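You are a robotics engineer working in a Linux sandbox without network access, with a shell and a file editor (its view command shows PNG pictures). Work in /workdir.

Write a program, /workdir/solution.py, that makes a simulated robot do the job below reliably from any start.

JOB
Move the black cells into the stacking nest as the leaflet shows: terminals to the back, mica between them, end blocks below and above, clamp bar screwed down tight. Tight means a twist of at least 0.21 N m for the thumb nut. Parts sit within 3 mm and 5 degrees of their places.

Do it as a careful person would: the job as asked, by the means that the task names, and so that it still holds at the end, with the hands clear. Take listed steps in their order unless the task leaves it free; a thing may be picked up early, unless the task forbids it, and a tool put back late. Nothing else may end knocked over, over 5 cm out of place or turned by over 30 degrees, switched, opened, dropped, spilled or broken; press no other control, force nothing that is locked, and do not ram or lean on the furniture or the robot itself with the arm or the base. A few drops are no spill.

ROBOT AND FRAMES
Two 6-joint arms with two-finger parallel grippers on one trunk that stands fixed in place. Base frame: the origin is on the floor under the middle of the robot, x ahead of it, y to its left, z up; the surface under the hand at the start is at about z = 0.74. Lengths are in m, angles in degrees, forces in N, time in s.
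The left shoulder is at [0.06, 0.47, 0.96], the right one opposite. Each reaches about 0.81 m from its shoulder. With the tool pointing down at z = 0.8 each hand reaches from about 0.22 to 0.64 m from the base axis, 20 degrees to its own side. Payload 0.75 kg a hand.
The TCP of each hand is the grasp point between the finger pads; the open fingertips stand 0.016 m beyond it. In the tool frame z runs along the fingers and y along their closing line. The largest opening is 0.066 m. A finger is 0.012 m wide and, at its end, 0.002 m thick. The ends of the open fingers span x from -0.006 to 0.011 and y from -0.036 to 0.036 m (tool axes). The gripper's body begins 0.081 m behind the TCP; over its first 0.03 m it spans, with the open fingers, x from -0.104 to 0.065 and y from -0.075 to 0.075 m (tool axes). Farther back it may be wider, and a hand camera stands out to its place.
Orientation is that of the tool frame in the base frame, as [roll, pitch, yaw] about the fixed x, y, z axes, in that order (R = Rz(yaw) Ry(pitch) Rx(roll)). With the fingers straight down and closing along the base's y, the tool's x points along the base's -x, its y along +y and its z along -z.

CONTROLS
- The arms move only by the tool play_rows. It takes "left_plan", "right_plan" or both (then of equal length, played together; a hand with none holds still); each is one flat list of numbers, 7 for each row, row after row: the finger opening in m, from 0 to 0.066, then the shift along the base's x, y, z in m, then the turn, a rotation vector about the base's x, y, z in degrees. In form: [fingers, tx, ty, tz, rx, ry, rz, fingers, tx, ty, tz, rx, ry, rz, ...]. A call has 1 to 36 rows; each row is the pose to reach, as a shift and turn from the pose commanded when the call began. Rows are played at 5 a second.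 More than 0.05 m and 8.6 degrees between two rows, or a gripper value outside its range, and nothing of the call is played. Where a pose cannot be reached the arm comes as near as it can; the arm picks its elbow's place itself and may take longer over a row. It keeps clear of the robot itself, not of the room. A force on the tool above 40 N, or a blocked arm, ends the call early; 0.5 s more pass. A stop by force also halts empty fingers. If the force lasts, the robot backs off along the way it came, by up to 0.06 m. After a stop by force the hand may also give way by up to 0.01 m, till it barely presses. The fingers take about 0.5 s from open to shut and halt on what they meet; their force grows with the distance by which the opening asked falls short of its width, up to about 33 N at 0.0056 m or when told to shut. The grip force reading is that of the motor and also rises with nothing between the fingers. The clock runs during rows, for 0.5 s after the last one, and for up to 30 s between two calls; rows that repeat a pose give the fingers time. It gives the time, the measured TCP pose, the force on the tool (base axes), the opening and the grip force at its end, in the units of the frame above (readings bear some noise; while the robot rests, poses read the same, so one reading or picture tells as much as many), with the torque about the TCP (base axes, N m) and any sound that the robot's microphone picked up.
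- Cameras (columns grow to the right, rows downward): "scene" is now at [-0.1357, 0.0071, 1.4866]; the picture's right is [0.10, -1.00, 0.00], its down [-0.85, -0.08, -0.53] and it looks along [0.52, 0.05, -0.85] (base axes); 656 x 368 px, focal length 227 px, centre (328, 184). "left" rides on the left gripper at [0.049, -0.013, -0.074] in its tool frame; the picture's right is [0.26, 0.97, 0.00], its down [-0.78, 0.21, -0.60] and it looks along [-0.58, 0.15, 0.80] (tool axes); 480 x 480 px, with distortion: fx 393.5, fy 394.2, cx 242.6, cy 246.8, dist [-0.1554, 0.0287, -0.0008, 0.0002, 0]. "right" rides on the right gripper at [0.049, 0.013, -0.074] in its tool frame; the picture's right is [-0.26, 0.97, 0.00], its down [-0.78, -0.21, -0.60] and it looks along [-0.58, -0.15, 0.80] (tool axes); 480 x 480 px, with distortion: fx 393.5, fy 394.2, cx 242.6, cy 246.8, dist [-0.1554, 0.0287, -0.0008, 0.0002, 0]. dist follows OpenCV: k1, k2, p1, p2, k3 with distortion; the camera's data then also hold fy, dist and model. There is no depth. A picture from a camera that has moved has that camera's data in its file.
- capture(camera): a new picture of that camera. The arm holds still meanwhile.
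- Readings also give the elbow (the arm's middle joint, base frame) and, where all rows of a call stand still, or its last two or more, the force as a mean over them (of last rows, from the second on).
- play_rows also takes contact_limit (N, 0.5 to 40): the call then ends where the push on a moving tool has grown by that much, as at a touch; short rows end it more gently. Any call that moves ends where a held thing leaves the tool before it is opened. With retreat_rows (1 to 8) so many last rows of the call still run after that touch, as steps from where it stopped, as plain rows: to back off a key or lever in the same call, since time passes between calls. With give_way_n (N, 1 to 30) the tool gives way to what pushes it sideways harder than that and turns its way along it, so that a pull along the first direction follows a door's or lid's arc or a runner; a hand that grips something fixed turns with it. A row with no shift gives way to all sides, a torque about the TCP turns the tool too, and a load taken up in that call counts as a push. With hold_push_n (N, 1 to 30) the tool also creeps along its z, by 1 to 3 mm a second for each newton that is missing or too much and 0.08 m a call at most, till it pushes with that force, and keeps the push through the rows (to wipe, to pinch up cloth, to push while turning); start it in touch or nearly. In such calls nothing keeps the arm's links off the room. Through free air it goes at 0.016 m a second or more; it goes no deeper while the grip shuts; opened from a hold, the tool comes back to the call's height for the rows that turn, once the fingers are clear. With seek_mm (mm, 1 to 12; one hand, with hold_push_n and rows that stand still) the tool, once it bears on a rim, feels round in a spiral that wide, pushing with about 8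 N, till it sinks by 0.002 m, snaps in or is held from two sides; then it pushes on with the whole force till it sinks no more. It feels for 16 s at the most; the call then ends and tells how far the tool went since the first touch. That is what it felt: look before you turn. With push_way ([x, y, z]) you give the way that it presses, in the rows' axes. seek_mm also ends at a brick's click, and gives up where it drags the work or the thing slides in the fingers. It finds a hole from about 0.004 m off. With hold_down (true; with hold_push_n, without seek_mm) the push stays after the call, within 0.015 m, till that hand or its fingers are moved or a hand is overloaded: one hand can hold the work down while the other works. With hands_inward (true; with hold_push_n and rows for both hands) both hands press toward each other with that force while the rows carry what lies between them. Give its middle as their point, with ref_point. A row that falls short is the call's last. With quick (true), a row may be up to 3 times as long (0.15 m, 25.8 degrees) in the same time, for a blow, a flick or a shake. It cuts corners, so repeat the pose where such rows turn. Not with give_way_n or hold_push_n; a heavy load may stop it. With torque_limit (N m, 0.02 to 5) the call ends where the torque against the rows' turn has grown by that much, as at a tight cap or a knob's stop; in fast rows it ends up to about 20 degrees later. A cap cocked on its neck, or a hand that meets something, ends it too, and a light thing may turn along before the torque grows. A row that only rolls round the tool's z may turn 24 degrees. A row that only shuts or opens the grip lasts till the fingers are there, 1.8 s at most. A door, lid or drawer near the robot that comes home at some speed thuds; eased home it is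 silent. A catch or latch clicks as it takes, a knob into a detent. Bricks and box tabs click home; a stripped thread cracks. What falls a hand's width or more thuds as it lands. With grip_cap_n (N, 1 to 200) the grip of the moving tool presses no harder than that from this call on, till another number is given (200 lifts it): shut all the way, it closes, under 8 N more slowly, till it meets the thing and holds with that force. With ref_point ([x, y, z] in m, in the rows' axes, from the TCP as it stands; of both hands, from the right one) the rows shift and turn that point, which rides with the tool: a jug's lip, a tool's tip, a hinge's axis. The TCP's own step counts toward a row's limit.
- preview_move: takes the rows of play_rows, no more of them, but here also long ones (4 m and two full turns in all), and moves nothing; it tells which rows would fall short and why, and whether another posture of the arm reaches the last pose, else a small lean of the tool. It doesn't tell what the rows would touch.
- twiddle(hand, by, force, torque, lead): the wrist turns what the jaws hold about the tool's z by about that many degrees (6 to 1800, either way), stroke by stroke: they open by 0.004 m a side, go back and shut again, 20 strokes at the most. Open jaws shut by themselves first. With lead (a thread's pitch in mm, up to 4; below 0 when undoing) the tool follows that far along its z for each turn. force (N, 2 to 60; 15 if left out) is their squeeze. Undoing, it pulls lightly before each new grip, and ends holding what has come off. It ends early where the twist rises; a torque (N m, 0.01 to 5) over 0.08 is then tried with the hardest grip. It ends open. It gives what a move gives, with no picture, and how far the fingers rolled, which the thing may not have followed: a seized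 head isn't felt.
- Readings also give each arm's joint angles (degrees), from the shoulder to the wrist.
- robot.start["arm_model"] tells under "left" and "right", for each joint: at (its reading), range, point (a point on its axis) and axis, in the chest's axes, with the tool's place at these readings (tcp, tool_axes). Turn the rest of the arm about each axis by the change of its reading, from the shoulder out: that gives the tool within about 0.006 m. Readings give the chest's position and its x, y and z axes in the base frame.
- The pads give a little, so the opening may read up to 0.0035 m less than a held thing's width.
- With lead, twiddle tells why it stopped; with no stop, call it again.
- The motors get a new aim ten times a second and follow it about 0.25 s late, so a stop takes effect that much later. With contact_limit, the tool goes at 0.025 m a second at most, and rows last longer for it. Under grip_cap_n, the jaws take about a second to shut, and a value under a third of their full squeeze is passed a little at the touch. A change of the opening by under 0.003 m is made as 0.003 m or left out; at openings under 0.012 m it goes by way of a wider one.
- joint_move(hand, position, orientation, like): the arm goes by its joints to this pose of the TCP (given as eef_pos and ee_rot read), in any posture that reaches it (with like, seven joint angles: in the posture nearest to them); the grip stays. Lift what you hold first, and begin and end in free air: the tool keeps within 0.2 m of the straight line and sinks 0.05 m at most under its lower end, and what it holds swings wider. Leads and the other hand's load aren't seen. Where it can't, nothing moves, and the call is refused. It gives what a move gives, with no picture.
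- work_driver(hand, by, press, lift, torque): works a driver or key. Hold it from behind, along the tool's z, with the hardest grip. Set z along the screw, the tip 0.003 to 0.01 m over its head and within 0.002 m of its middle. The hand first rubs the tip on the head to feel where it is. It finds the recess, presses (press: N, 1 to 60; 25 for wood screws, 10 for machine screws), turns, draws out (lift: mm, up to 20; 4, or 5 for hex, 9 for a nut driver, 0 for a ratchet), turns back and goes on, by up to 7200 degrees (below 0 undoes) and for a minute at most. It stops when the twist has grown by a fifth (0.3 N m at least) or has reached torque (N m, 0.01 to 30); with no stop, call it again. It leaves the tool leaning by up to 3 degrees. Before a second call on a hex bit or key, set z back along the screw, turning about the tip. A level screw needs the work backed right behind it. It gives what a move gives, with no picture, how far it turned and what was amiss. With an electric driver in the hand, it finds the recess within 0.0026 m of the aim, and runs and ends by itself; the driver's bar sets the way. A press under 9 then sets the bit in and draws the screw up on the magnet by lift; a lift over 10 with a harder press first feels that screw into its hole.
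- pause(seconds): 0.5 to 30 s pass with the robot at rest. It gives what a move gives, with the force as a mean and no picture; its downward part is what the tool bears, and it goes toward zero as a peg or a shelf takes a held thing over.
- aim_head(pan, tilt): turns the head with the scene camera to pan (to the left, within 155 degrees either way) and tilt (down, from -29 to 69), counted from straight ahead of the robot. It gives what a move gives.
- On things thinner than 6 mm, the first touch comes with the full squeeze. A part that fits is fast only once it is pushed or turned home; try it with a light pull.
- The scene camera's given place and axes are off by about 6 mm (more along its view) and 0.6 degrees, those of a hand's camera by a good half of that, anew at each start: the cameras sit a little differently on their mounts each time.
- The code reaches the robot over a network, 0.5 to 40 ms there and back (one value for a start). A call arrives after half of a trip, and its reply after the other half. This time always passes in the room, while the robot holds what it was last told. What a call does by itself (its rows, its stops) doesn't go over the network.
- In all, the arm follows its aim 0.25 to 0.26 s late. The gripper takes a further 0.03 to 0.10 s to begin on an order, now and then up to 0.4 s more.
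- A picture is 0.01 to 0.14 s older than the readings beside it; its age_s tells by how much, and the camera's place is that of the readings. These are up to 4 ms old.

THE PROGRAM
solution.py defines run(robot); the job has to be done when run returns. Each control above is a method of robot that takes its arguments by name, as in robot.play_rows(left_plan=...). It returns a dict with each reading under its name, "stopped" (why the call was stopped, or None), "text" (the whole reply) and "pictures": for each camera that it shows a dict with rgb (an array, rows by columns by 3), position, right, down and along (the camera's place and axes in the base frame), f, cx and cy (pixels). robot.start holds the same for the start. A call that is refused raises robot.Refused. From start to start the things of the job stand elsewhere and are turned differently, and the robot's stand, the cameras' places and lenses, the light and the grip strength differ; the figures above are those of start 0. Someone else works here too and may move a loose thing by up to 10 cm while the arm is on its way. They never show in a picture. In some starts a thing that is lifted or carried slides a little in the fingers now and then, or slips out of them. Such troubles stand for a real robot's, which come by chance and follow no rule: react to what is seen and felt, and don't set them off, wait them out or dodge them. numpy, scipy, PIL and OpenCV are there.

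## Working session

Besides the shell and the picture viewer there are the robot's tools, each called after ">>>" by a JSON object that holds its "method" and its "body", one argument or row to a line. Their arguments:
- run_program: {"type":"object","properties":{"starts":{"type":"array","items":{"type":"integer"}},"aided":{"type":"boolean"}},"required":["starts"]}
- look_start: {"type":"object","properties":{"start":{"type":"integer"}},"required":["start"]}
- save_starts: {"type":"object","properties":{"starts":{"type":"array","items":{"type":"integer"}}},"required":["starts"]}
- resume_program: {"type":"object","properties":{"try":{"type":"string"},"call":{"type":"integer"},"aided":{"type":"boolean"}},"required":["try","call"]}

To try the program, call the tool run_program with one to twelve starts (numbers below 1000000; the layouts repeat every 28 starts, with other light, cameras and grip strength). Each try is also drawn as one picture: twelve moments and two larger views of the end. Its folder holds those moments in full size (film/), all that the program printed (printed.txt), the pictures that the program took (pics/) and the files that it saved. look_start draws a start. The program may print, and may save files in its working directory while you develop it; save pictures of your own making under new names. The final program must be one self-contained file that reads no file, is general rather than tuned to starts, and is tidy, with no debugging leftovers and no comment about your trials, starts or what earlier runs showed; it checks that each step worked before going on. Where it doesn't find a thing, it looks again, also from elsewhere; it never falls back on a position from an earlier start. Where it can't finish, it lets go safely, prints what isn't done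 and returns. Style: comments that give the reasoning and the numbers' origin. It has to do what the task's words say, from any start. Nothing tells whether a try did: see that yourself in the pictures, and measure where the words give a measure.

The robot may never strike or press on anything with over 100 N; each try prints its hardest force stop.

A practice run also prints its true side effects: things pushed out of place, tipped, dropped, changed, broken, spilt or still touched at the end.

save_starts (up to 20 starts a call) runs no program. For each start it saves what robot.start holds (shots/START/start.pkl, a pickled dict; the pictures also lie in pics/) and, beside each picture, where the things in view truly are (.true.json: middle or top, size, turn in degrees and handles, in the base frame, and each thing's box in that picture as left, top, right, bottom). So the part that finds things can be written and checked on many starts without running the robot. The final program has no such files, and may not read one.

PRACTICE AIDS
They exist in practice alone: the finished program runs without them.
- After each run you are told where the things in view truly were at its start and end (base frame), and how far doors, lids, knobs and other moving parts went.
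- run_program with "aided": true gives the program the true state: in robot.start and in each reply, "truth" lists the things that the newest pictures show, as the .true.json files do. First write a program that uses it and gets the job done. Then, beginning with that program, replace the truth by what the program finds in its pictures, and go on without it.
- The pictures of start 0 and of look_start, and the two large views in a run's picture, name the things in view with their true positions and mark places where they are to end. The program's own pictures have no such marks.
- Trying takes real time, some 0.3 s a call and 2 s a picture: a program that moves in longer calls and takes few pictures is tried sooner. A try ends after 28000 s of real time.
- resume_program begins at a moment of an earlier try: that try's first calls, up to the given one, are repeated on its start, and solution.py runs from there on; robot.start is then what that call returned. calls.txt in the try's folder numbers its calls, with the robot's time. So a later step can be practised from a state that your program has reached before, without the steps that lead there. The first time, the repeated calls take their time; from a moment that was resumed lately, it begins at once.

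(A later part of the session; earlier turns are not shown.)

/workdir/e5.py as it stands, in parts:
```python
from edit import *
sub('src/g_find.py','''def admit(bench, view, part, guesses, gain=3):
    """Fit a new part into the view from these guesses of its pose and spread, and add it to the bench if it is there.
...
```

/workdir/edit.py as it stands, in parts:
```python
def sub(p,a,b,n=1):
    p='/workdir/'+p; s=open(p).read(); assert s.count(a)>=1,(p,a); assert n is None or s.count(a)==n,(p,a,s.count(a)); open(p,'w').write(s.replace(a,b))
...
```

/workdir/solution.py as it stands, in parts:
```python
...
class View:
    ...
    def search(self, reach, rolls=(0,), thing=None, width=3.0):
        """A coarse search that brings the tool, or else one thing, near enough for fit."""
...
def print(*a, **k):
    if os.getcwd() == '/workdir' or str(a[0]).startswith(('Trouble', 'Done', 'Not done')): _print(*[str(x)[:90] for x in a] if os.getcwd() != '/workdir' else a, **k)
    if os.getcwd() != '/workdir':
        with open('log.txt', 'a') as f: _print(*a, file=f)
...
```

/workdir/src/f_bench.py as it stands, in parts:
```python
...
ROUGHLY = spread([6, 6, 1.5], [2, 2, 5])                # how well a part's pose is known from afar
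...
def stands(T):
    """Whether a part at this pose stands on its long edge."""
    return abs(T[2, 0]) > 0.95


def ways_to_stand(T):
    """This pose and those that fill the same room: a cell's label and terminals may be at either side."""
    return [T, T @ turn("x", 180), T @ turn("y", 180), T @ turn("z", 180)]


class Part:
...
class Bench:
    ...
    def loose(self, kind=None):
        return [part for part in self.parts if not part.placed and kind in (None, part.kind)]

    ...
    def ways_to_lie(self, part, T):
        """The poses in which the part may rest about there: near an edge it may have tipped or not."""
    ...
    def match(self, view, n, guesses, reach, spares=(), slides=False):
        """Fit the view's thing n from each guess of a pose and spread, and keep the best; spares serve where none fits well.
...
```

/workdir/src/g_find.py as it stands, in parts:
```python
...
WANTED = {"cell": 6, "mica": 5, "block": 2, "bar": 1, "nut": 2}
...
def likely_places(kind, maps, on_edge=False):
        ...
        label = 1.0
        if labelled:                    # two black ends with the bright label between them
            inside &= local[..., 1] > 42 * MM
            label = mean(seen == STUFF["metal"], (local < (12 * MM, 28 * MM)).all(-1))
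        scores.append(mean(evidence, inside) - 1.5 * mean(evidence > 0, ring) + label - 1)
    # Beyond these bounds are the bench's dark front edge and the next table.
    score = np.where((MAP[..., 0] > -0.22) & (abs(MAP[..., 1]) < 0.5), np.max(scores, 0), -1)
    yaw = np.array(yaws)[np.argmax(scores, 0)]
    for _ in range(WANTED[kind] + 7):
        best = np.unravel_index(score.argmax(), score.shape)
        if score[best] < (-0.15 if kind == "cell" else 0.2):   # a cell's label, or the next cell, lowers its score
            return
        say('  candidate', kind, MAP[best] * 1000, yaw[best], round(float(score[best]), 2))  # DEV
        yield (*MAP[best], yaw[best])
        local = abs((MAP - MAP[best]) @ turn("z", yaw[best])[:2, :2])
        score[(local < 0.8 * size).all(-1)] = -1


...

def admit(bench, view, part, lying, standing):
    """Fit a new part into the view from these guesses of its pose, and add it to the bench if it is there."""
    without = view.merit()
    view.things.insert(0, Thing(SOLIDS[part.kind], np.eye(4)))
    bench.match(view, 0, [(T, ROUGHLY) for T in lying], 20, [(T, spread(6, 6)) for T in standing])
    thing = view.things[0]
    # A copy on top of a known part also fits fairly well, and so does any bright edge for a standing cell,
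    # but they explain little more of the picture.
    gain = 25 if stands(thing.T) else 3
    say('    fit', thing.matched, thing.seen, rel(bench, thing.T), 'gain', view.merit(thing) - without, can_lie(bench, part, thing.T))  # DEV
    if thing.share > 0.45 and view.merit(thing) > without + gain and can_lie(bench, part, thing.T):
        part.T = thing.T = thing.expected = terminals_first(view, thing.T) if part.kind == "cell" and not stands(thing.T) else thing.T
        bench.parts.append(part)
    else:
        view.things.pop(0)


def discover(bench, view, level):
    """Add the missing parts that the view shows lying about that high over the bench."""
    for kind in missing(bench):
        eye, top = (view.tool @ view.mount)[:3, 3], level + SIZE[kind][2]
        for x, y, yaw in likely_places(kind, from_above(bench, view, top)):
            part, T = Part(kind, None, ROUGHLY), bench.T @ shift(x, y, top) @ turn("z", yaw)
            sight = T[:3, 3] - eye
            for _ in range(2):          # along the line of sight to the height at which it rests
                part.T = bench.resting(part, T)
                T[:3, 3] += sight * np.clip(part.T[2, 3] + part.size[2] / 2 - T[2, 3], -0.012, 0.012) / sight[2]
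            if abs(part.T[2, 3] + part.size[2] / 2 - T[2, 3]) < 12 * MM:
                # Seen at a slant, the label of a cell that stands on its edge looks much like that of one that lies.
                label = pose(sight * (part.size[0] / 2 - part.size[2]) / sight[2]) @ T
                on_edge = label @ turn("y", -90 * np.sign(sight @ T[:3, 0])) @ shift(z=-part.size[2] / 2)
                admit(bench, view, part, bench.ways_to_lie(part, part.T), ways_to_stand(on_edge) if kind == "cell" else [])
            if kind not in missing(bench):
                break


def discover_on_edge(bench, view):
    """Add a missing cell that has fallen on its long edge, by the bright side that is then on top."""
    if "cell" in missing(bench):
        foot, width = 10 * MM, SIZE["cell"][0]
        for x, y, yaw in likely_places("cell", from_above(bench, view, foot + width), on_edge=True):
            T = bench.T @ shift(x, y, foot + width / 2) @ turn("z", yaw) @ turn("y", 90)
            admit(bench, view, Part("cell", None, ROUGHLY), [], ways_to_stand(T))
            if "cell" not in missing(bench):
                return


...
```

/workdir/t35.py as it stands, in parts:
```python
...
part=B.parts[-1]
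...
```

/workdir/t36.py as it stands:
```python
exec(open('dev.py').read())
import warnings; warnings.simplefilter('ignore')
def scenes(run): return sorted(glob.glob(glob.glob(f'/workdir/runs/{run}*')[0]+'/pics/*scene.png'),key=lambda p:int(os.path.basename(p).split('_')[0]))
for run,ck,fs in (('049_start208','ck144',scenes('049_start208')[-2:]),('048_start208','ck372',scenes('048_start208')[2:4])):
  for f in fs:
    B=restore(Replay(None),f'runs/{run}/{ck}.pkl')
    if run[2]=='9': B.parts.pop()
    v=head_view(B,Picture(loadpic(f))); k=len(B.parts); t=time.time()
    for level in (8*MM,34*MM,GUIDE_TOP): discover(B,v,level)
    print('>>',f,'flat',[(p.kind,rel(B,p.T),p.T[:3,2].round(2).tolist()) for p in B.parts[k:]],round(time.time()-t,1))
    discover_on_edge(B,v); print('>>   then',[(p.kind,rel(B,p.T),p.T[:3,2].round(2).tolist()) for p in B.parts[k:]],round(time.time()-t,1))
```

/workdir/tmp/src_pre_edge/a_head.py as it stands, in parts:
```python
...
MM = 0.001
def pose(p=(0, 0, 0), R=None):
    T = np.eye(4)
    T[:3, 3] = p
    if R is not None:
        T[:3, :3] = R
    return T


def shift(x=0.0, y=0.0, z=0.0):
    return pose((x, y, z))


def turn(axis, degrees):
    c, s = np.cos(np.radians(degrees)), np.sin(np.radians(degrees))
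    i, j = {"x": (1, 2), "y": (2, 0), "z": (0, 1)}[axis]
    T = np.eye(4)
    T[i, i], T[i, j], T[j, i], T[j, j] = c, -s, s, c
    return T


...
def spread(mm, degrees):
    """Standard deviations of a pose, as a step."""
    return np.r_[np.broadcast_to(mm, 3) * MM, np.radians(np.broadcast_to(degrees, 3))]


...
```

```bash
cd /workdir && cat > e6.py <<'EOF'
from edit import *
sub('src/g_find.py','''    gain = 25 if stands(thing.T) else 3
''','''    copy = any(np.linalg.norm(other.T[:2, 3] - thing.T[:2, 3]) < 20 * MM for other in bench.loose(part.kind))
    gain = 25 if copy or stands(thing.T) else 3
''')
EOF
python3 e6.py && ./build.sh && timeout 500 python3 t36.py | grep -v "head " | cut -c1-220; cat src/h_handle.py
```

```text
      candidate cell [-94. 213.] 0 -0.07
        fit 100 105 [-105.8, 201.2, 35.6, -0.1, 0.6, -0.4] gain 5 True
      candidate cell [ 86. 210.] 0 -0.09
        fit 71 87 [69.3, 200.7, 36.9, 0.2, 1.1, -0.3] gain -2 True
      candidate cell [-112.  198.] 0 -0.04
        fit 102 106 [-106.4, 200.7, 36.1, -0.2, 0.8, -0.4] gain 7 True
      candidate cell [ 62. 195.] 0 -0.14
        fit 68 77 [67.7, 199.3, 37.7, -0.1, 1.5, -0.5] gain -3 True
      candidate cell [-13. 498.] 10 0.25
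>> /workdir/runs/049_start208/pics/157_scene.png flat [] 2.5
      candidate cell [   5. -369.] 0 0.6
        fit 39 67 [2.4, -370.5, 33.7, -2.2, -83.7, -178.4] gain -44 True
      candidate cell [-103.  -81.] 0 0.53
        fit 26 51 [-103.7, -81.4, 35.5, 22.4, 89.6, 22.5] gain -33 True
      candidate cell [ -73. -381.] 0 0.48
        fit 21 51 [-77.1, -381.3, 32.9, 6.7, -88.5, 174.1] gain -44 True
      candidate cell [ 278. -177.] 90 0.46
        fit 1 13 [277.8, -177.2, 35.8, -77.5, 89.7, 12.7] gain -10 False
      candidate cell [293. 246.] 110 0.45
        fit 10 29 [292.2, 247.8, 36.1, 30.3, 89.8, 138.5] gain -9 False
      candidate cell [ 356. -114.] 0 0.36
        fit 1 18 [355.9, -114.0, 35.9, 53.4, 89.9, 53.4] gain -16 False
      candidate cell [ 356. -486.] 0 0.36
        fit 2 9 [356.2, -486.0, 36.3, -113.8, -89.7, -66.4] gain -5 False
      candidate cell [-178.  285.] 0 0.36
        fit 29 54 [-179.4, 285.7, 35.5, -75.1, 89.4, -74.9] gain -33 True
      candidate cell [155. 129.] 10 0.33
        fit 21 39 [154.0, 128.8, 34.9, 29.6, 89.3, 39.3] gain -15 True
      candidate cell [ 191. -114.] 10 0.33
        fit 21 40 [191.0, -114.3, 36.0, 88.3, 89.3, 97.7] gain 1 True
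      candidate cell [ 203. -480.] 175 0.32
        fit 20 36 [202.4, -479.9, 35.3, -61.7, 89.3, -66.1] gain 4 True
      candidate cell [-196.  -54.] 175 0.32
        fit 80 98 [-195.7, -50.0, 36.4, -167.5, 88.8, 7.7] gain 50 True
>>   then [('cell', [-195.7, -50.0, 36.4, -167.5, 88.8, 7.7], [-1.0, 0.08, -0.02])] 5.8
      candidate cell [-94. 207.] 0 -0.09
        fit 103 107 [-106.0, 200.8, 35.7, -0.3, 0.6, -0.5] gain 9 True
      candidate cell [ 86. 210.] 0 -0.09
        fit 71 85 [69.3, 200.8, 36.9, 0.2, 1.1, -0.2] gain -2 True
      candidate cell [-112.  198.] 0 -0.06
        fit 103 106 [-106.4, 200.7, 36.1, -0.2, 0.8, -0.4] gain 11 True
      candidate cell [ 62. 195.] 0 -0.11
        fit 68 79 [67.7, 199.6, 37.7, 0.0, 1.5, -0.4] gain -5 True
      candidate cell [-22. 492.] 10 0.23
>> /workdir/runs/049_start208/pics/179_scene.png flat [] 2.5
      candidate cell [   5. -369.] 0 0.57
        fit 38 67 [2.4, -370.6, 33.7, -2.0, -83.7, -178.4] gain -42 True
      candidate cell [-103.  -84.] 0 0.52
        fit 25 51 [-103.7, -81.8, 35.5, 6.7, 89.6, 6.9] gain -35 True
      candidate cell [ -73. -381.] 0 0.49
        fit 22 52 [-77.1, -380.8, 32.7, 7.1, -88.4, 173.7] gain -43 True
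      candidate cell [ 278. -177.] 90 0.46
        fit 1 12 [277.8, -177.1, 35.8, -80.7, 89.7, 9.5] gain -10 False
      candidate cell [293. 246.] 110 0.46
        fit 10 29 [292.2, 247.8, 36.1, 18.9, 89.7, 127.0] gain -9 False
      candidate cell [ 356. -114.] 0 0.36
        fit 1 18 [355.9, -114.0, 35.9, 52.7, 89.9, 52.7] gain -16 False
      candidate cell [ 356. -486.] 0 0.36
        fit 2 9 [356.2, -486.1, 36.3, -112.2, -89.7, -68.0] gain -5 False
      candidate cell [ 203. -480.] 175 0.32
        fit 20 36 [202.5, -480.0, 35.4, -63.6, 89.3, -68.1] gain 4 True
      candidate cell [155. 129.] 10 0.32
        fit 21 39 [154.0, 128.8, 34.9, 34.3, 89.3, 44.0] gain -10 True
      candidate cell [ 194. -114.] 10 0.32
        fit 21 39 [193.0, -114.4, 34.8, 50.6, 89.0, 59.9] gain 0 True
      candidate cell [ 344. -111.] 0 0.31
        fit 8 18 [343.8, -111.0, 35.8, -8.1, 89.9, -8.1] gain -2 False
      candidate cell [ 344. -489.] 0 0.3
        fit 1 9 [344.0, -489.4, 36.2, -90.0, -89.7, -90.0] gain -7 False
      candidate cell [-178.  273.] 0 0.3
        fit 28 55 [-179.2, 273.7, 35.6, -46.8, 89.4, -46.8] gain -40 True
>>   then [] 6.1
      candidate cell [ 8. -6.] 175 -0.13
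>> /workdir/runs/048_start208/pics/435_scene.png flat [] 1.5
      candidate cell [293. 246.] 110 0.46
        fit 9 30 [292.3, 247.4, 36.0, 8.6, 89.5, 116.4] gain -11 False
      candidate cell [-19. 207.] 155 0.45
        fit 51 60 [-21.0, 206.4, 34.4, -20.1, 88.1, 137.3] gain 44 True
>>   then [('cell', [-21.0, 206.4, 34.4, -20.1, 88.1, 137.3], [-0.92, 0.38, 0.03])] 2.2
      candidate cell [ 8. -3.] 175 -0.12
      candidate cell [-13. 498.] 10 0.27
>> /workdir/runs/048_start208/pics/448_scene.png flat [] 1.5
      candidate cell [-43. -18.] 0 0.5
        fit 10 31 [-42.5, -18.1, 36.4, 122.3, 89.7, 121.9] gain -5 False
      candidate cell [293. 246.] 110 0.46
        fit 10 30 [292.3, 247.4, 36.0, 8.2, 89.3, 115.8] gain -10 False
      candidate cell [ 278. -174.] 95 0.43
        fit 4 18 [278.0, -173.8, 36.0, -85.6, 89.9, 8.6] gain -15 False
      candidate cell [-22. 204.] 155 0.41
        fit 63 72 [-22.6, 205.1, 36.0, -4.8, 88.2, 152.6] gain 54 True
>>   then [('cell', [-22.6, 205.1, 36.0, -4.8, 88.2, 152.6], [-0.92, 0.38, 0.03])] 2.8


# ---------------------------------------------------------------------------
# Handling: taking a part, setting it into its seat, laying it down.
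# ---------------------------------------------------------------------------
def off(arm, goal):
    """How far the tool is from a pose, in mm and degrees."""
    return abs(between(arm.tool, goal) / spread(1, 1))


def check(stopped, doing):
    if stopped:
        raise Trouble(f"stopped while {doing}: {stopped}")


def come_over(bench, arm, goal, opening=None):
    """Bring the tool to a pose in free air, to about a millimetre sideways."""
    if (off(arm, goal) > (15, 15, 25, 10, 10, 10)).any():
        bench.travel(arm, goal, opening)
    else:
        check(arm.settle(goal, spread([0.7, 0.7, 3.5], [0.8, 0.8, 0.5]), opening=opening), "taking aim")


def point_at(bench, arm, part, tool):
    """Bring the shut fingers close over a part that the tool is to touch in this pose. Returns the pose as pictures correct it."""
    point, R = apply(inv(part.T) @ tool, TIP), tool[:3, :3]
    bench.use(arm)
    for height in (HOVER, 15 * MM):
        come_over(bench, arm, raised(tool, height), 0.0)
        bench.look(arm, part, unsure=height == HOVER)
        if part.share < 0.45:
            raise Trouble(f"a {part.kind} isn't where it was")
        tool = pose(apply(part.T, point) - R @ TIP, R)
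    return tool


def press_down(bench, part):
    """Press on the high side of a slab that hangs cocked between the guides. Returns False if no hand gets there."""
    obstacles, flat = bench.obstacles(part), bench.resting(part, part.T)
    point = apply(part.T, part.size * (0.3 * np.sign(part.T[2, 0]), 0, 0.5))
    travel, choices = point[2] - flat[2, 3] - part.size[2] / 2, []
    for arm in bench.arms:              # best are upright fingers that can follow it all the way
        costs, tools = pokes(bench, arm, point, obstacles, range(-45, 46, 15), range(0, 360, 30))
        costs += tools[:, 2, 2] + np.minimum(strain(bench, arm, raised(tools, -travel), obstacles, 0.0), 2)
        choices.append((costs.min(), arm, tools[costs.argmin()]))
    cost, arm, tool = min(choices, key=lambda choice: choice[0])
    say('press', cost, arm.name, describe(flat, tool), rel(bench, part.T), arm.angles(tool))  # DEV
    if cost == np.inf:
        return False
    tool = point_at(bench, arm, part, tool)
    for depth in np.arange(-3 * MM, travel, 3 * MM):
        goal = raised(tool, -depth)
        if arm.borne > 20 or strain(bench, arm, goal[None], obstacles, 0.0)[0] == np.inf:
            break
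        check(arm.move(goal, pace=0.4, free=False), f"pressing on the {part.kind}")
        say('pressed', round(depth * 1000), u(between(goal, arm.tool)), force(arm))  # DEV
    part.T, part.sd = flat, ROUGHLY
    check(bench.rise(arm, max(bench.T[2, 3] + 0.2 - arm.tool[2, 3], 15 * MM)), "leaving a part")
    return True


def push_over(bench, part):
    """Tip a cell that stands on its long edge on to its back, with the shut fingers against its label."""
    way = -turn("z", bearing(part.T[:3, 2]))[:3, 0]
    point, travel = part.T[:3, 3] - 22 * MM * way + (0, 0, 14 * MM), 45 * MM * way     # that tilts it by over 30 degrees
    choices = []
    for arm in bench.arms:
        costs, tools = pokes(bench, arm, point, bench.obstacles(), range(-45, 46, 15), range(0, 360, 30))
        costs += tools[:, 2, 2] + strain(bench, arm, pose(travel) @ tools, bench.obstacles(part), 0.0)
        choices.append((costs.min(), arm, tools[costs.argmin()]))
    cost, arm, tool = min(choices, key=lambda choice: choice[0])
    say('push', cost, arm.name, way, rel(bench, tool), rel(bench, part.T), arm.angles(tool))  # DEV
    if cost == np.inf:
        raise Trouble("a cell stands on its edge out of reach")
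    tool = point_at(bench, arm, part, tool)
    check(arm.move(tool, pace=0.4), "reaching for a cell")
    check(arm.move(pose(travel) @ tool, pace=0.4, free=False), "tipping a cell")
    fallen = pose(part.T[:3, 3] + 33 * MM * way) @ turn("z", bearing(part.T[:3, 1]) - 90)
    part.T, part.sd = bench.resting(part, fallen), ROUGHLY
    check(bench.rise(arm, 40 * MM), "leaving a part")
    if not look_closely(bench, part):
        raise Trouble("the cell hasn't fallen on its back")
    say('lies', rel(bench, part.T))  # DEV


def tow(bench, plan, parts):
    """Drag one of these parts, which no grip reaches, nearer with the finger ends."""
    for part in parts:
        part.T = bench.resting(part, part.T)
    _, part, arm, tool, way, T = plan.towing(parts)
    if part is None:
        raise Trouble(f"no {plan.kind} is within reach")
    say('tow', round(_, 1), describe(part.T, tool), way * 1000, rel(bench, part.T), rel(bench, T))  # DEV
    tool = point_at(bench, arm, part, tool)
    for n in range(1, 4):               # deeper till the fingers bear on it
        pressed = raised(tool, -n * PRESS)
        check(arm.move(pressed, pace=0.4, free=False), f"pressing on the {part.kind}")
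        say('towed', u(between(pressed, arm.tool)), force(arm))  # DEV
        if arm.borne > 6:
            break
    check(arm.follow(arm.line(pose(way) @ pressed, pressed), pace=0.4, free=False), f"dragging the {part.kind}")
    say('towed', u(between(pose(way) @ pressed, arm.tool)), force(arm))  # DEV
    part.T, part.sd = T, ROUGHLY
    check(bench.rise(arm, 40 * MM), "leaving a part")
    if not look_closely(bench, part):
        raise Trouble(f"the {part.kind} hasn't followed the fingers")
    say('lies', rel(bench, part.T))  # DEV


def take(bench, plan, parts):
    """Take the handiest of these parts and lift it. Returns the arm."""
    _, part, arm, grip = plan.choose(parts, bench.arms)
    if part is None:
        tow(bench, plan, parts)
        _, part, arm, grip = plan.choose(parts, bench.arms)
        if part is None:
            raise Trouble(f"the {plan.kind} is still out of reach")
    bench.use(arm)
    opening, height = jaws_for(part.kind), HOVER
    tool = reach_for(bench, arm, part, part.T, grip[None])[1][0]
    for n in range(7):
        come_over(bench, arm, raised(tool, height), opening)
        bench.look(arm, part, unsure=n == 0)
        moved = [other for other in bench.loose() if other is part and part.share < 0.45 or other.seen > 60 and other.share < 0.15]
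        if moved:
            raise Trouble(f"a {moved[0].kind} isn't where it was")
        cost, (tool,) = reach_for(bench, arm, part, part.T, grip[None])
        if n == 0 or not np.isfinite(cost[0]):
            _, _, _, grip = plan.choose([part], [arm], near=arm.tool)
            if grip is None:
                raise Trouble(f"the {part.kind} can't be taken as it lies")
            tool = reach_for(bench, arm, part, part.T, grip[None])[1][0]
        say('take', part.kind, arm.name, describe(part.T, tool), 'off', off(arm, tool))  # DEV
        if n and (off(arm, tool) < (1.2 + 0.2 * n, 2.5, 40, 2, 2, 2)).all():
            break
        height = 20 * MM
    part.tried.append((arm.name, grip))
    # Where the finger ends have to go down to what the part lies on, they are to touch it.
    touch = tool[2, 3] - (part.T @ grip)[2, 3] > 0.5 * MM
    goal = raised(tool, -1.5 * MM * touch)
    for n in range(7):                  # each move ends a little differently, the more so the farther the arm is stretched
        check(arm.move(goal, pace=0.5, free=not touch), f"reaching for the {part.kind}")
        if (off(arm, tool) < np.multiply((2.5, 2.5, 1.2 if touch else 2.0, 2, 2, 2), max(1, n / 2))).all():
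            break
    say('at grip', u(between(tool, arm.tool)), 'touch', touch, force(arm))  # DEV
    if off(arm, tool)[2] > 5:
        raise Trouble(f"the fingers didn't get down beside the {part.kind}")
    arm.fingers(0.0, 4)
    say('opening', arm.opening, arm.reply[arm.name + '_grip_force'])  # DEV
    if not -4 * MM < arm.opening - part.size[0] < 13 * MM:
        raise Trouble(f"the fingers didn't get the {part.kind}")
    if part.kind == "nut":              # it is round: its x is taken to run along the closing line
        part.T = part.T @ turn("z", heading(arm.tool @ turn("z", 90)) - heading(part.T))
    arm.held, part.taken_at = part, arm.tool
    part.T = inv(arm.tool) @ part.T
    check(bench.rise(arm, 35 * MM), f"lifting the {part.kind}")
    look_at_held(bench, arm, unsure=True)
    return arm


def holds(arm):
    return arm.held is not None and arm.opening > arm.held.size[0] - 5 * MM


def look_at_held(bench, arm, unsure=False):
    """Measure the part in the hand: it may have slid."""
    part = arm.held
    bench.look(arm, part, unsure)
    say('held', describe(np.eye(4), inv(part.T)), 'at', rel(bench, arm.tool @ part.T), arm.opening)  # DEV
    if not holds(arm):
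        raise Trouble(f"the {part.kind} has slipped out")


def let_go(bench, arm, T, sd, clear):
    """Open the fingers, see that the part lies about at T, and rise to the height clear."""
    part = arm.held
    arm.fingers(min(0.066, arm.opening + 10 * MM), 3)
    arm.held, part.T, part.sd = None, T, sd
    check(bench.rise(arm, 12 * MM), "leaving a part")
    bench.look(arm, part)
    say('rests', rel(bench, part.T), round(part.share, 2))  # DEV
    check(bench.rise(arm, max(clear - arm.tool[2, 3], 15 * MM)), "leaving a part")


def lower(arm, way, led=False):
    """Lower the tool slowly along a row of poses, or till something bears it. After nine of them the way is corrected.

    led: guides or studs hold the part, so the tool stays where they have put it sideways."""
    for _ in range(len(way) // 9 + 3):
        above = arm.tool[2, 3] - way[:, 2, 3]
        ahead = shift(*(arm.tool - way[abs(above).argmin()])[:2, 3] * led) @ way[above > 2.5 * MM][:9]
        # The joints' friction reads up to 5 N here, rubbing on the guides as much again.
        if not len(ahead) or arm.follow(arm.angles(ahead), pace=0.4, free=False) or arm.borne > 13:
            break
        say('  lower', u(between(ahead[-1], arm.tool)), force(arm))  # DEV


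def lay_down(bench, plan, arm):
    """Lay the held part where it is best taken anew, else where it came from."""
    part = arm.held
    cost, (tool,) = plan.to_spot(arm, part, inv(part.T)[None])
    tool = tool if np.isfinite(cost[0]) else part.taken_at
    T = tool @ part.T
    say('lay', part.kind, rel(bench, T), cost)  # DEV
    for n in range(4):
        come_over(bench, arm, raised(tool, 12 * MM if n else HOVER))
        look_at_held(bench, arm)
        # The hand makes up for a slip where it has the room; else the part turns back in the fingers as it touches down.
        if bench.room(arm, arm.angles(T @ inv(part.T)), bench.obstacles(part), arm.opening)[0] > -3 * MM:
            tool = T @ inv(part.T)
        if (off(arm, tool) < (2, 2, 40, 2, 2, 1.5)).all():
            break
    lower(arm, tool[None])
    say('laid', rel(bench, arm.tool @ part.T), force(arm))  # DEV
    let_go(bench, arm, bench.resting(part, arm.tool @ part.T), ROUGHLY, 0)


def set_in(bench, plan, arm, tries):
    """Lower the held part to its seat and let go. Where the grip won't do for that, the part stays in the hand.

    The more tries there have been, the more readily a poor grip is put up with."""
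    part, slab = arm.held, plan.kind in STACK
    rim = bench.T[2, 3] + (GUIDE_TOP if slab else STUD_TOP)
    corners = np.array(list(itertools.product((-0.5, 0.5), (-0.5, 0.5), (-0.5,)))) * part.size
    # The guides' flare takes up 3 mm; the holes of bar and nuts have less than 1 mm to spare.
    within = (1.2, 1.2, 0.7) if slab else (0.6, 0.6, 0.35 if plan.kind == "bar" else 180)
    planned, catches = None, 0
    for n in range(12):
        if planned is None or (abs(between(planned, inv(part.T)) / spread(2.5, 2)) > 1).any():
            planned = inv(part.T)
            (cost,), (angles,), (fall,) = plan.to_seat(arm, planned[None])
            # Jaws that stay wider than the part (a cell's terminals aside) hold it by its corners, askew.
            cost += 4 * (part.kind != "cell" and arm.opening > part.size[0] + 0.6 * MM)
            say('to seat', round(cost, 1), angles, 'fall', round(fall * 1000))  # DEV
            if cost == np.inf or cost > LIFT + 1 and cost > plan.to_spot(arm, part, planned[None])[0][0] + 1 + tries:
                return
            entry = plan.over_seat(angles, 1.0)[0]
            entry = raised(entry, rim - apply(entry, corners)[:, 2].min())
        come_over(bench, arm, raised(entry, (6 if n else 14) * MM) @ inv(part.T))
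        look_at_held(bench, arm)
        error = abs(between(arm.tool @ part.T, entry) / spread(1, 1))
        if n == 0 or (error[[0, 1, 5]] > np.multiply(within, 1 + 0.15 * n)).any() or error[3:5].max() > 2:
            continue
        # First just past the rim: a part that catches there only turns in the fingers, and a corner stays up.
        grip, top = inv(part.T), entry[2, 3] - plan.seat[2, 3]
        way = np.concatenate([plan.over_seat(angles, h) for h in np.linspace(top, fall, int((top - fall) / (5 * MM)) + 2)])
        depths = rim - (way[:, 2, :3] @ corners.T).max(1) - way[:, 2, 3]
        inside = min(np.searchsorted(depths, (12 if slab else 5) * MM), len(way) - 1)
        lower(arm, way[:inside + 1] @ grip)
        look_at_held(bench, arm)
        T = arm.tool @ part.T
        say('entered', round(1000 * (rim - apply(T, corners)[:, 2].max())), round(1000 * depths[inside]), u(between(way[inside], T)))  # DEV
        if rim - apply(T, corners)[:, 2].max() > 0.35 * depths[inside] and abs(T - way[inside])[:2, 3].max() < 5 * MM:
            lower(arm, way[inside:] @ grip, led=True)
            if arm.tool[2, 3] < (way[-1] @ grip)[2, 3] + (15 if slab else 8) * MM:
                break
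        say('caught')  # DEV
        check(arm.move(raised(arm.tool, rim + 8 * MM - apply(arm.tool @ part.T, corners)[:, 2].min()), pace=0.5, free=False),
              "backing out")
        catches += 1
        if catches == 4:                # a new grip is likelier to help than a fifth try
            return
    else:
        return
    say('release', rel(bench, arm.tool @ part.T), force(arm), 'room', bench.room(arm, arm.q, bench.obstacles(), arm.opening) * 1000, arm.q)  # DEV
    let_go(bench, arm, plan.seat @ turn("z", angles[4]), spread([1, 1, 3], [2, 2, 1]), bench.T[2, 3] + 0.2)
```

```bash
cd /workdir && cat > e7.py <<'EOF'
from edit import *
sub('src/g_find.py','''def admit(bench, view, part, lying, standing):
    """Fit a new part into the view from these guesses of its pose, and add it to the bench if it is there."""''','''def admit(bench, view, part, guesses, sd):
    """Fit a new part into the view from these guesses of its pose, and add it to the bench if it is there."""''')
sub('src/g_find.py','''    bench.match(view, 0, [(T, ROUGHLY) for T in lying], 20, [(T, spread(6, 6)) for T in standing])
''','''    bench.match(view, 0, [(T, sd) for T in guesses], 20)
''')
sub('src/g_find.py','''                # Seen at a slant, the label of a cell that stands on its edge looks much like that of one that lies.
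                label = pose(sight * (part.size[0] / 2 - part.size[2]) / sight[2]) @ T
                on_edge = label @ turn("y", -90 * np.sign(sight @ T[:3, 0])) @ shift(z=-part.size[2] / 2)
                admit(bench, view, part, bench.ways_to_lie(part, part.T), ways_to_stand(on_edge) if kind == "cell" else [])
''','''                admit(bench, view, part, bench.ways_to_lie(part, part.T), ROUGHLY)
''')
sub('src/g_find.py','''admit(bench, view, Part("cell", None, ROUGHLY), [], ways_to_stand(T))''','''admit(bench, view, Part("cell", None, ROUGHLY), ways_to_stand(T), spread(6, 6))''')
sub('src/g_find.py','''    for _ in range(WANTED[kind] + 7):
''','''    for _ in range(WANTED[kind] + (16 if on_edge else 7)):     # the fixture has many bright edges
''')
EOF
python3 e7.py && ./build.sh && timeout 500 python3 t36.py | grep ">>" | cut -c1-220; timeout 300 python3 t35.py | grep ">>" | cut -c1-200; ./build.sh ex39.py
```

```text
>> /workdir/runs/049_start208/pics/157_scene.png flat [] 2.5
>>   then [('cell', [-195.7, -50.0, 36.4, -167.5, 88.8, 7.7], [-1.0, 0.08, -0.02])] 6.2
>> /workdir/runs/049_start208/pics/179_scene.png flat [] 2.6
>>   then [('cell', [-195.8, -49.9, 36.4, -157.2, 88.7, 18.3], [-1.0, 0.08, -0.02])] 6.8
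>> /workdir/runs/048_start208/pics/435_scene.png flat [] 1.6
>>   then [('cell', [-21.0, 206.4, 34.4, -20.1, 88.1, 137.3], [-0.92, 0.38, 0.03])] 2.6
>> /workdir/runs/048_start208/pics/448_scene.png flat [] 1.6
>>   then [('cell', [-22.6, 205.1, 36.0, -4.8, 88.2, 152.6], [-0.92, 0.38, 0.03])] 3.2
>> 116 added [('cell', [-21.4, 203.5, 38.1, -63.1, 88.0, 94.8])] 3.7
>> 123 added [] 5.5
>> 124 added [('cell', [-20.9, 204.4, 36.3, -42.8, 89.2, 115.1])] 2.3
>> 117 added [('cell', [-19.0, 203.6, 34.2, -15.3, 89.2, 142.3])] 9.0
>> /workdir/runs/048_start208/pics/435_scene.png added [('cell', [-20.7, 206.2, 34.5, -18.3, 88.2, 139.1])]
>> /workdir/runs/048_start208/pics/448_scene.png added [('cell', [-20.9, 206.1, 34.3, -13.7, 88.0, 143.7])]
>> /workdir/runs/048_start208/pics/560_scene.png added [('cell', [-23.4, 204.9, 35.4, -22.1, 88.2, 135.3])]
>> close 116 0.8640776699029126 98 [-20.3, 203.2, 36.6, -53.5, 88.0, 104.5] [-0.93, 0.38, 0.02] 0.03
>> close 124 0.9572649572649573 112 [-20.5, 204.5, 35.4, -33.6, 89.2, 124.2] [-0.93, 0.38, 0.01] 0.03
>> close 117 0.9012345679012346 76 [-19.6, 203.7, 35.4, -31.3, 89.3, 126.2] [-0.92, 0.38, 0.01] 0.03
>> close 123 0.8148148148148148 49 [-20.1, 202.9, 35.7, -53.1, 88.5, 104.2] [-0.92, 0.39, 0.02] 0.03
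>> push -0.9843931368892664 left [ 0.9 -0.4 -0. ] [-46.5, 214.8, 65.4, 180.0, -10.0, -30.0] [-20.3, 203.2, 36.6, -53.5, 88.0, 104.5] [[ -13.5   30.1  107.8   -7.    32.4 -155.1]]
>> move [-40.7, 211.4, 50.6, 180.0, -10.0, -30.0]
>> move [1.0, 194.5, 50.6, 180.0, -10.0, -30.0]
>> lies [10.3, 190.8, 26.0, 1.3, 3.2, 157.9]
```

>>> {"method": "resume_program", "body": {
  "try": "048_start208",
  "call": 94
}}

```text
start 208: the program ran to its end; ended at 378 s after 94 calls; force stops 0; side effects: none; picture: runs/050_start208/film.png
truly, at the start (base frame, m): end block middle [0.34, -0.06, 0.756], turned -90.0 degrees; black cell middle [0.385, 0.357, 0.763], turned -90.0 degrees; mica strip middle [0.334, -0.235, 0.751], turned -89.0 degrees; black cell middle [0.471, 0.357, 0.763], turned 90.0 degrees; mica strip middle [0.425, -0.06, 0.751], turned -91.0 degrees; black cell middle [0.565, 0.357, 0.763], turned -90.0 degrees; mica strip middle [0.418, -0.243, 0.751], turned -90.0 degrees; black cell middle [0.385, 0.53, 0.763], turned -90.0 degrees; mica strip middle [0.549, -0.06, 0.751], turned -95.0 degrees; black cell middle [0.475, 0.53, 0.763], turned -90.0 degrees; mica strip middle [0.502, -0.228, 0.751], turned -91.0 degrees; black cell middle [0.561, 0.53, 0.763], turned 90.0 degrees; end block middle [0.632, -0.091, 0.754], turned -90.0 degrees; clamp bar middle [0.335, 0.142, 0.746], turned -91.0 degrees; thumb nut middle [0.599, 0.113, 0.749], turned 3.0 degrees; thumb nut middle [0.589, 0.171, 0.749], turned 5.0 degrees
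truly, at the end (base frame, m): end block middle [0.479, 0.151, 0.768], turned -90.0 degrees; black cell middle [0.385, 0.357, 0.763], turned -90.0 degrees; mica strip middle [0.334, -0.235, 0.751], turned -89.0 degrees; black cell middle [0.471, 0.357, 0.763], turned 90.0 degrees; mica strip middle [0.425, -0.06, 0.751], turned -91.0 degrees; black cell middle [0.565, 0.357, 0.763], turned -90.0 degrees; mica strip middle [0.418, -0.243, 0.751], turned -90.0 degrees; black cell middle [0.482, 0.15, 0.781], turned -90.0 degrees; mica strip middle [0.549, -0.06, 0.751], turned -95.0 degrees; black cell middle [0.475, 0.53, 0.763], turned -90.0 degrees; mica strip middle [0.502, -0.228, 0.751], turned -91.0 degrees; black cell middle [0.561, 0.53, 0.763], turned 90.0 degrees; end block middle [0.632, -0.091, 0.754], turned -90.0 degrees; clamp bar middle [0.335, 0.142, 0.746], turned -90.0 degrees; thumb nut middle [0.291, 0.362, 0.749], turned 106.0 degrees; thumb nut middle [0.295, 0.3, 0.749], turned 101.0 degrees
Trouble: test
Not done: the nuts aren't both tight. A cell isn't in place. A mica isn't in place. A bloc
```

```bash
cd /workdir && grep -n "push\|lies\|Trouble\|take \|release\|rests\|missing" runs/050_start208/log.txt | cut -c1-200 | tail -30; cat src/j_job.py
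```

```text
3:    take cell left lean15.0 tilt0.0 yaw0.0 x2.0 al-36.0 d-4.0 off [ 0.3  3.5 33.2  0.   1.1  0.3]
5:    take cell left lean15.0 tilt0.0 yaw0.0 x2.0 al-36.0 d-4.0 off [ 0.3  0.1 20.   0.1  0.3  0.1]
15:Trouble: test
58:    missing []
60:    push -0.9830851220608164 left [ 1.  -0.1 -0. ] [-222.1, -45.0, 63.5, 175.0, -8.6, -1.5] [-193.9, -48.5, 34.7, 175.2, 88.9, -9.8] [[-63.6  33.9 101.    6.9  36.4 115.9]]
64:    lies [-177.3, -50.1, 14.9, -1.1, 1.4, 179.1]
67:    take cell left lean6.0 tilt0.0 yaw0.0 x1.5 al-24.0 d-2.1 off [ 2.6  9.1 33.4  6.8 13.6  0.2]
69:    take cell left lean15.0 tilt0.0 yaw-6.7 x1.0 al-30.0 d-1.4 off [ 0.8  1.8 17.8 10.   1.6  4.5]
71:    take cell left lean15.0 tilt0.0 yaw-6.7 x1.1 al-30.0 d-1.8 off [ 1.2  1.5 21.7  0.1  0.3  0.1]
90:    release [-0.8, -1.7, 47.6, 0.2, -0.1, -0.1] F[0.9, -2.0, -0.2] T[-0.04, 0.06, 0.02]  room [6.3] [-34.5  55.6  61.4 -17.7  56.3  73.8]
92:    rests [-0.1, -2.0, 39.4, -0.1, -1.0, -0.3] 0.86


# ---------------------------------------------------------------------------
# The job, in the leaflet's order.
# ---------------------------------------------------------------------------
def seats(bench):
    """Each part's kind and the pose in which it is let go."""
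    kinds = STACK + ["bar"]
    tops = NEST_FLOOR + np.cumsum([SIZE[kind][2] for kind in kinds])
    return ([(kind, bench.T @ shift(z=top - SIZE[kind][2] / 2)) for kind, top in zip(kinds, tops)]
            + [("nut", bench.T @ shift(0, y, NUT_SET)) for y in (STUD_Y, -STUD_Y)])


def next_seat(bench, kind):
    return [seat for other, seat in seats(bench) if other == kind][sum(p.placed and p.kind == kind for p in bench.parts)]


def sits(part, kind, seat):
    """Whether the part is in this seat. Guides and studs hold it much closer than a picture tells."""
    if kind == "nut":                   # it may be anywhere on the thread
        seat = raised(seat, np.clip(part.T[2, 3] - seat[2, 3], NUT_HOME - NUT_SET, 0))
    steps = [between(seat @ turn("z", yaw), part.T) / spread([4, 4, 4.5], [6, 6, 10]) for yaw in TURNS[kind]]
    return part.kind == kind and abs(np.array(steps)).max(1).min() < 1


def check_seat(bench, part, kind, seat):
    """Look whether a part in the nest is in this seat. If it only hangs cocked over it, it is pressed down."""
    for presses in range(3):
        if not look_closely(bench, part):
            raise Trouble(f"the {part.kind} doesn't show in the nest")
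        right_way = part.kind == kind and (kind != "cell" or part.T[:3, 0] @ seat[:3, 0] > 0)
        cocked = bench.guided(part, part.T) and 0.2 < abs(part.T[2, 0]) < 0.8
        if not (right_way and cocked and presses < 2 and press_down(bench, part)):
            return sits(part, kind, seat)


def bring(bench, parts, to_seat=True):
    """Bring one of these like parts to its seat, laying it down on the way where that is needed; or only lay it down."""
    kind = parts[0].kind
    seat = next_seat(bench, kind)
    for tries in range(4):
        plan = Plan(bench, kind, seat)
        arm = take(bench, plan, parts)
        part = arm.held
        if to_seat:
            set_in(bench, plan, arm, tries)
        if not arm.held:
            part.placed = part.share > 0.45 and sits(part, kind, seat) or check_seat(bench, part, kind, seat)
        else:
            lay_down(bench, plan, arm)
        if part.placed or not to_seat:
            return
        parts = [part]
    raise Trouble(f"the {kind} didn't get to its seat")


def next_step(bench):
    """Do what comes next, by what is known of the bench. Returns False when nothing is left to do."""
    places = seats(bench)
    placed = [part for part in bench.parts if part.placed]
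    slack = [part for part in placed if part.kind == "nut" and not part.tight]
    if slack:
        screw_down(bench, slack[0])
        return True
    if len(placed) == len(places):
        return False
    kind, seat = places[len(placed)]
    for part in bench.loose("cell"):
        if stands(part.T):
            push_over(bench, part)
            return True
    for part in bench.loose():
        if bench.in_the_nest(part):     # it has slipped, or was let go and hangs
            part.placed = check_seat(bench, part, kind, seat)
            if not part.placed:
                bring(bench, [part], part.kind == kind)
            return True
    # A nut behind the nest is only within reach over the empty nest, so it is brought to the front first.
    behind = [nut for nut in bench.loose("nut") if apply(inv(bench.T), nut.T[:3, 3])[0] > 0]
    if behind and not placed:
        bring(bench, behind, to_seat=False)
    elif bench.loose(kind):
        bring(bench, bench.loose(kind))
    else:
        raise Trouble(f"no {kind} is to be found")
    return True


def get_clear(bench):
    """After a trouble: rise, and lay down what is still held."""
    for arm in bench.arms:
        if arm.parked:
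            continue
        part = arm.held
        if not holds(arm):
            if part:                    # a move stops where the part leaves the hand, so it is first looked for under it
                arm.held, part.T = None, bench.resting(part, raised(arm.tool @ part.T, -HOVER))
            arm.fingers(max(arm.opening + 10 * MM, 40 * MM), 3)
        if bench.rise(arm, 40 * MM):    # the shoulder alone lifts the hand off whatever it rests on
            arm.follow([arm.q - (0, 3, 0, 0, 0, 0)], pace=0.5, free=False)
        if arm.held:
            look_at_held(bench, arm, unsure=True)
            lay_down(bench, Plan(bench, part.kind, next_seat(bench, part.kind)), arm)


def run(robot):
    robot = Counting(robot)  # DEV
    bench, troubles, shaken = Bench(robot), 0, False
    if RESUME: bench = restore(robot, RESUME)  # DEV
    while troubles < 25:
        try:
            if bench.T is None:
                find_bench(bench)
                find_parts(bench, anew=False)
            elif shaken:
                get_clear(bench)
                find_parts(bench, anew=True)
            shaken = False
            checkpoint(bench, str(sum(part.placed for part in bench.parts)))  # DEV
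            if STOP(bench): break  # DEV
            if not next_step(bench):
                break
        except (Trouble, robot.Refused) as trouble:
            print("Trouble:", trouble)
            troubles, shaken = troubles + 1, True
    dump()  # DEV
    try:
        if shaken and bench.T is not None:
            get_clear(bench)
        for arm in bench.arms:
            bench.park(arm)
    except (Trouble, robot.Refused) as trouble:
        print("Trouble:", trouble)
    left = [kind for kind, count in WANTED.items() if sum(part.kind == kind and part.placed for part in bench.parts) < count]
    if left or sum(part.tight for part in bench.parts) < 2:
        print("Not done: the nuts aren't both tight." + "".join(f" A {kind} isn't in place." for kind in left))
    else:
        print("Done: the stack is built and clamped.")
```

View /workdir/runs/050_start208/film.png

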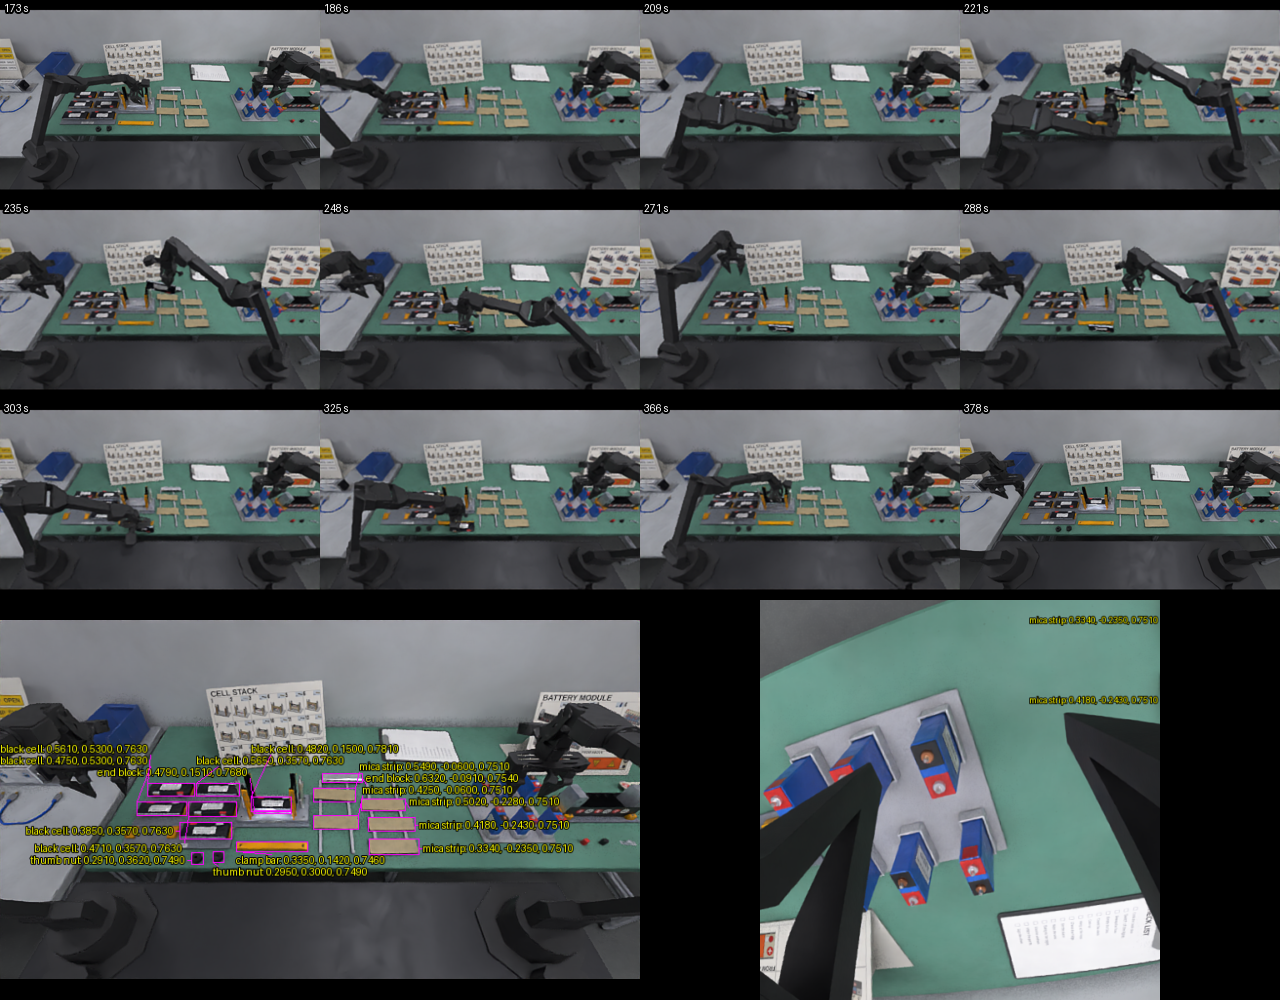

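```bash
cd /workdir && rm -rf tmp/src_050 && cp -r src tmp/src_050 && cat src/[a-z]_*.py | grep -v '# DEV' > solution.py && cp solution.py tmp/final_051.py && wc -l solution.py && python3 - <<'EOF'
import ast, builtins, re
src=open('solution.py').read(); tree=ast.parse(src)
defined=set(dir(builtins)); loads=[]
for n in ast.walk(tree):
    if isinstance(n,(ast.FunctionDef,ast.ClassDef)): defined.add(n.name)
    elif isinstance(n,ast.Name):
        (loads.append(n.id) if isinstance(n.ctx,ast.Load) else defined.add(n.id))
    elif isinstance(n,ast.arg): defined.add(n.arg)
    elif isinstance(n,ast.alias): defined.add((n.asname or n.name).split('.')[0])
    elif isinstance(n,ast.ExceptHandler) and n.name: defined.add(n.name)
print('undefined',set(loads)-defined)
attrs={n.attr for n in ast.walk(tree) if isinstance(n,ast.Attribute)}
top=[n.name for n in ast.walk(tree) if isinstance(n,(ast.FunctionDef,ast.ClassDef))]
print('unused defs',[t for t in top if t not in loads and t not in attrs and not t.startswith('__')])
glob=[t.id for n in tree.body if isinstance(n,ast.Assign) for x in n.targets for t in ast.walk(x) if isinstance(t,ast.Name)]
print('unused globals',[g for g in glob if g not in loads])
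print('words',[l for l in src.splitlines() if re.search(r'\b(say|debug|truth|open\(|pickle|start \d|layout|trial|run \d)',l)])
print('longest',max(map(len,src.splitlines())))
EOF
python3 -c "import solution; print('ok')"
```

```text
2036 solution.py
undefined set()
unused defs []
unused globals []
words []
longest 137
ok
```

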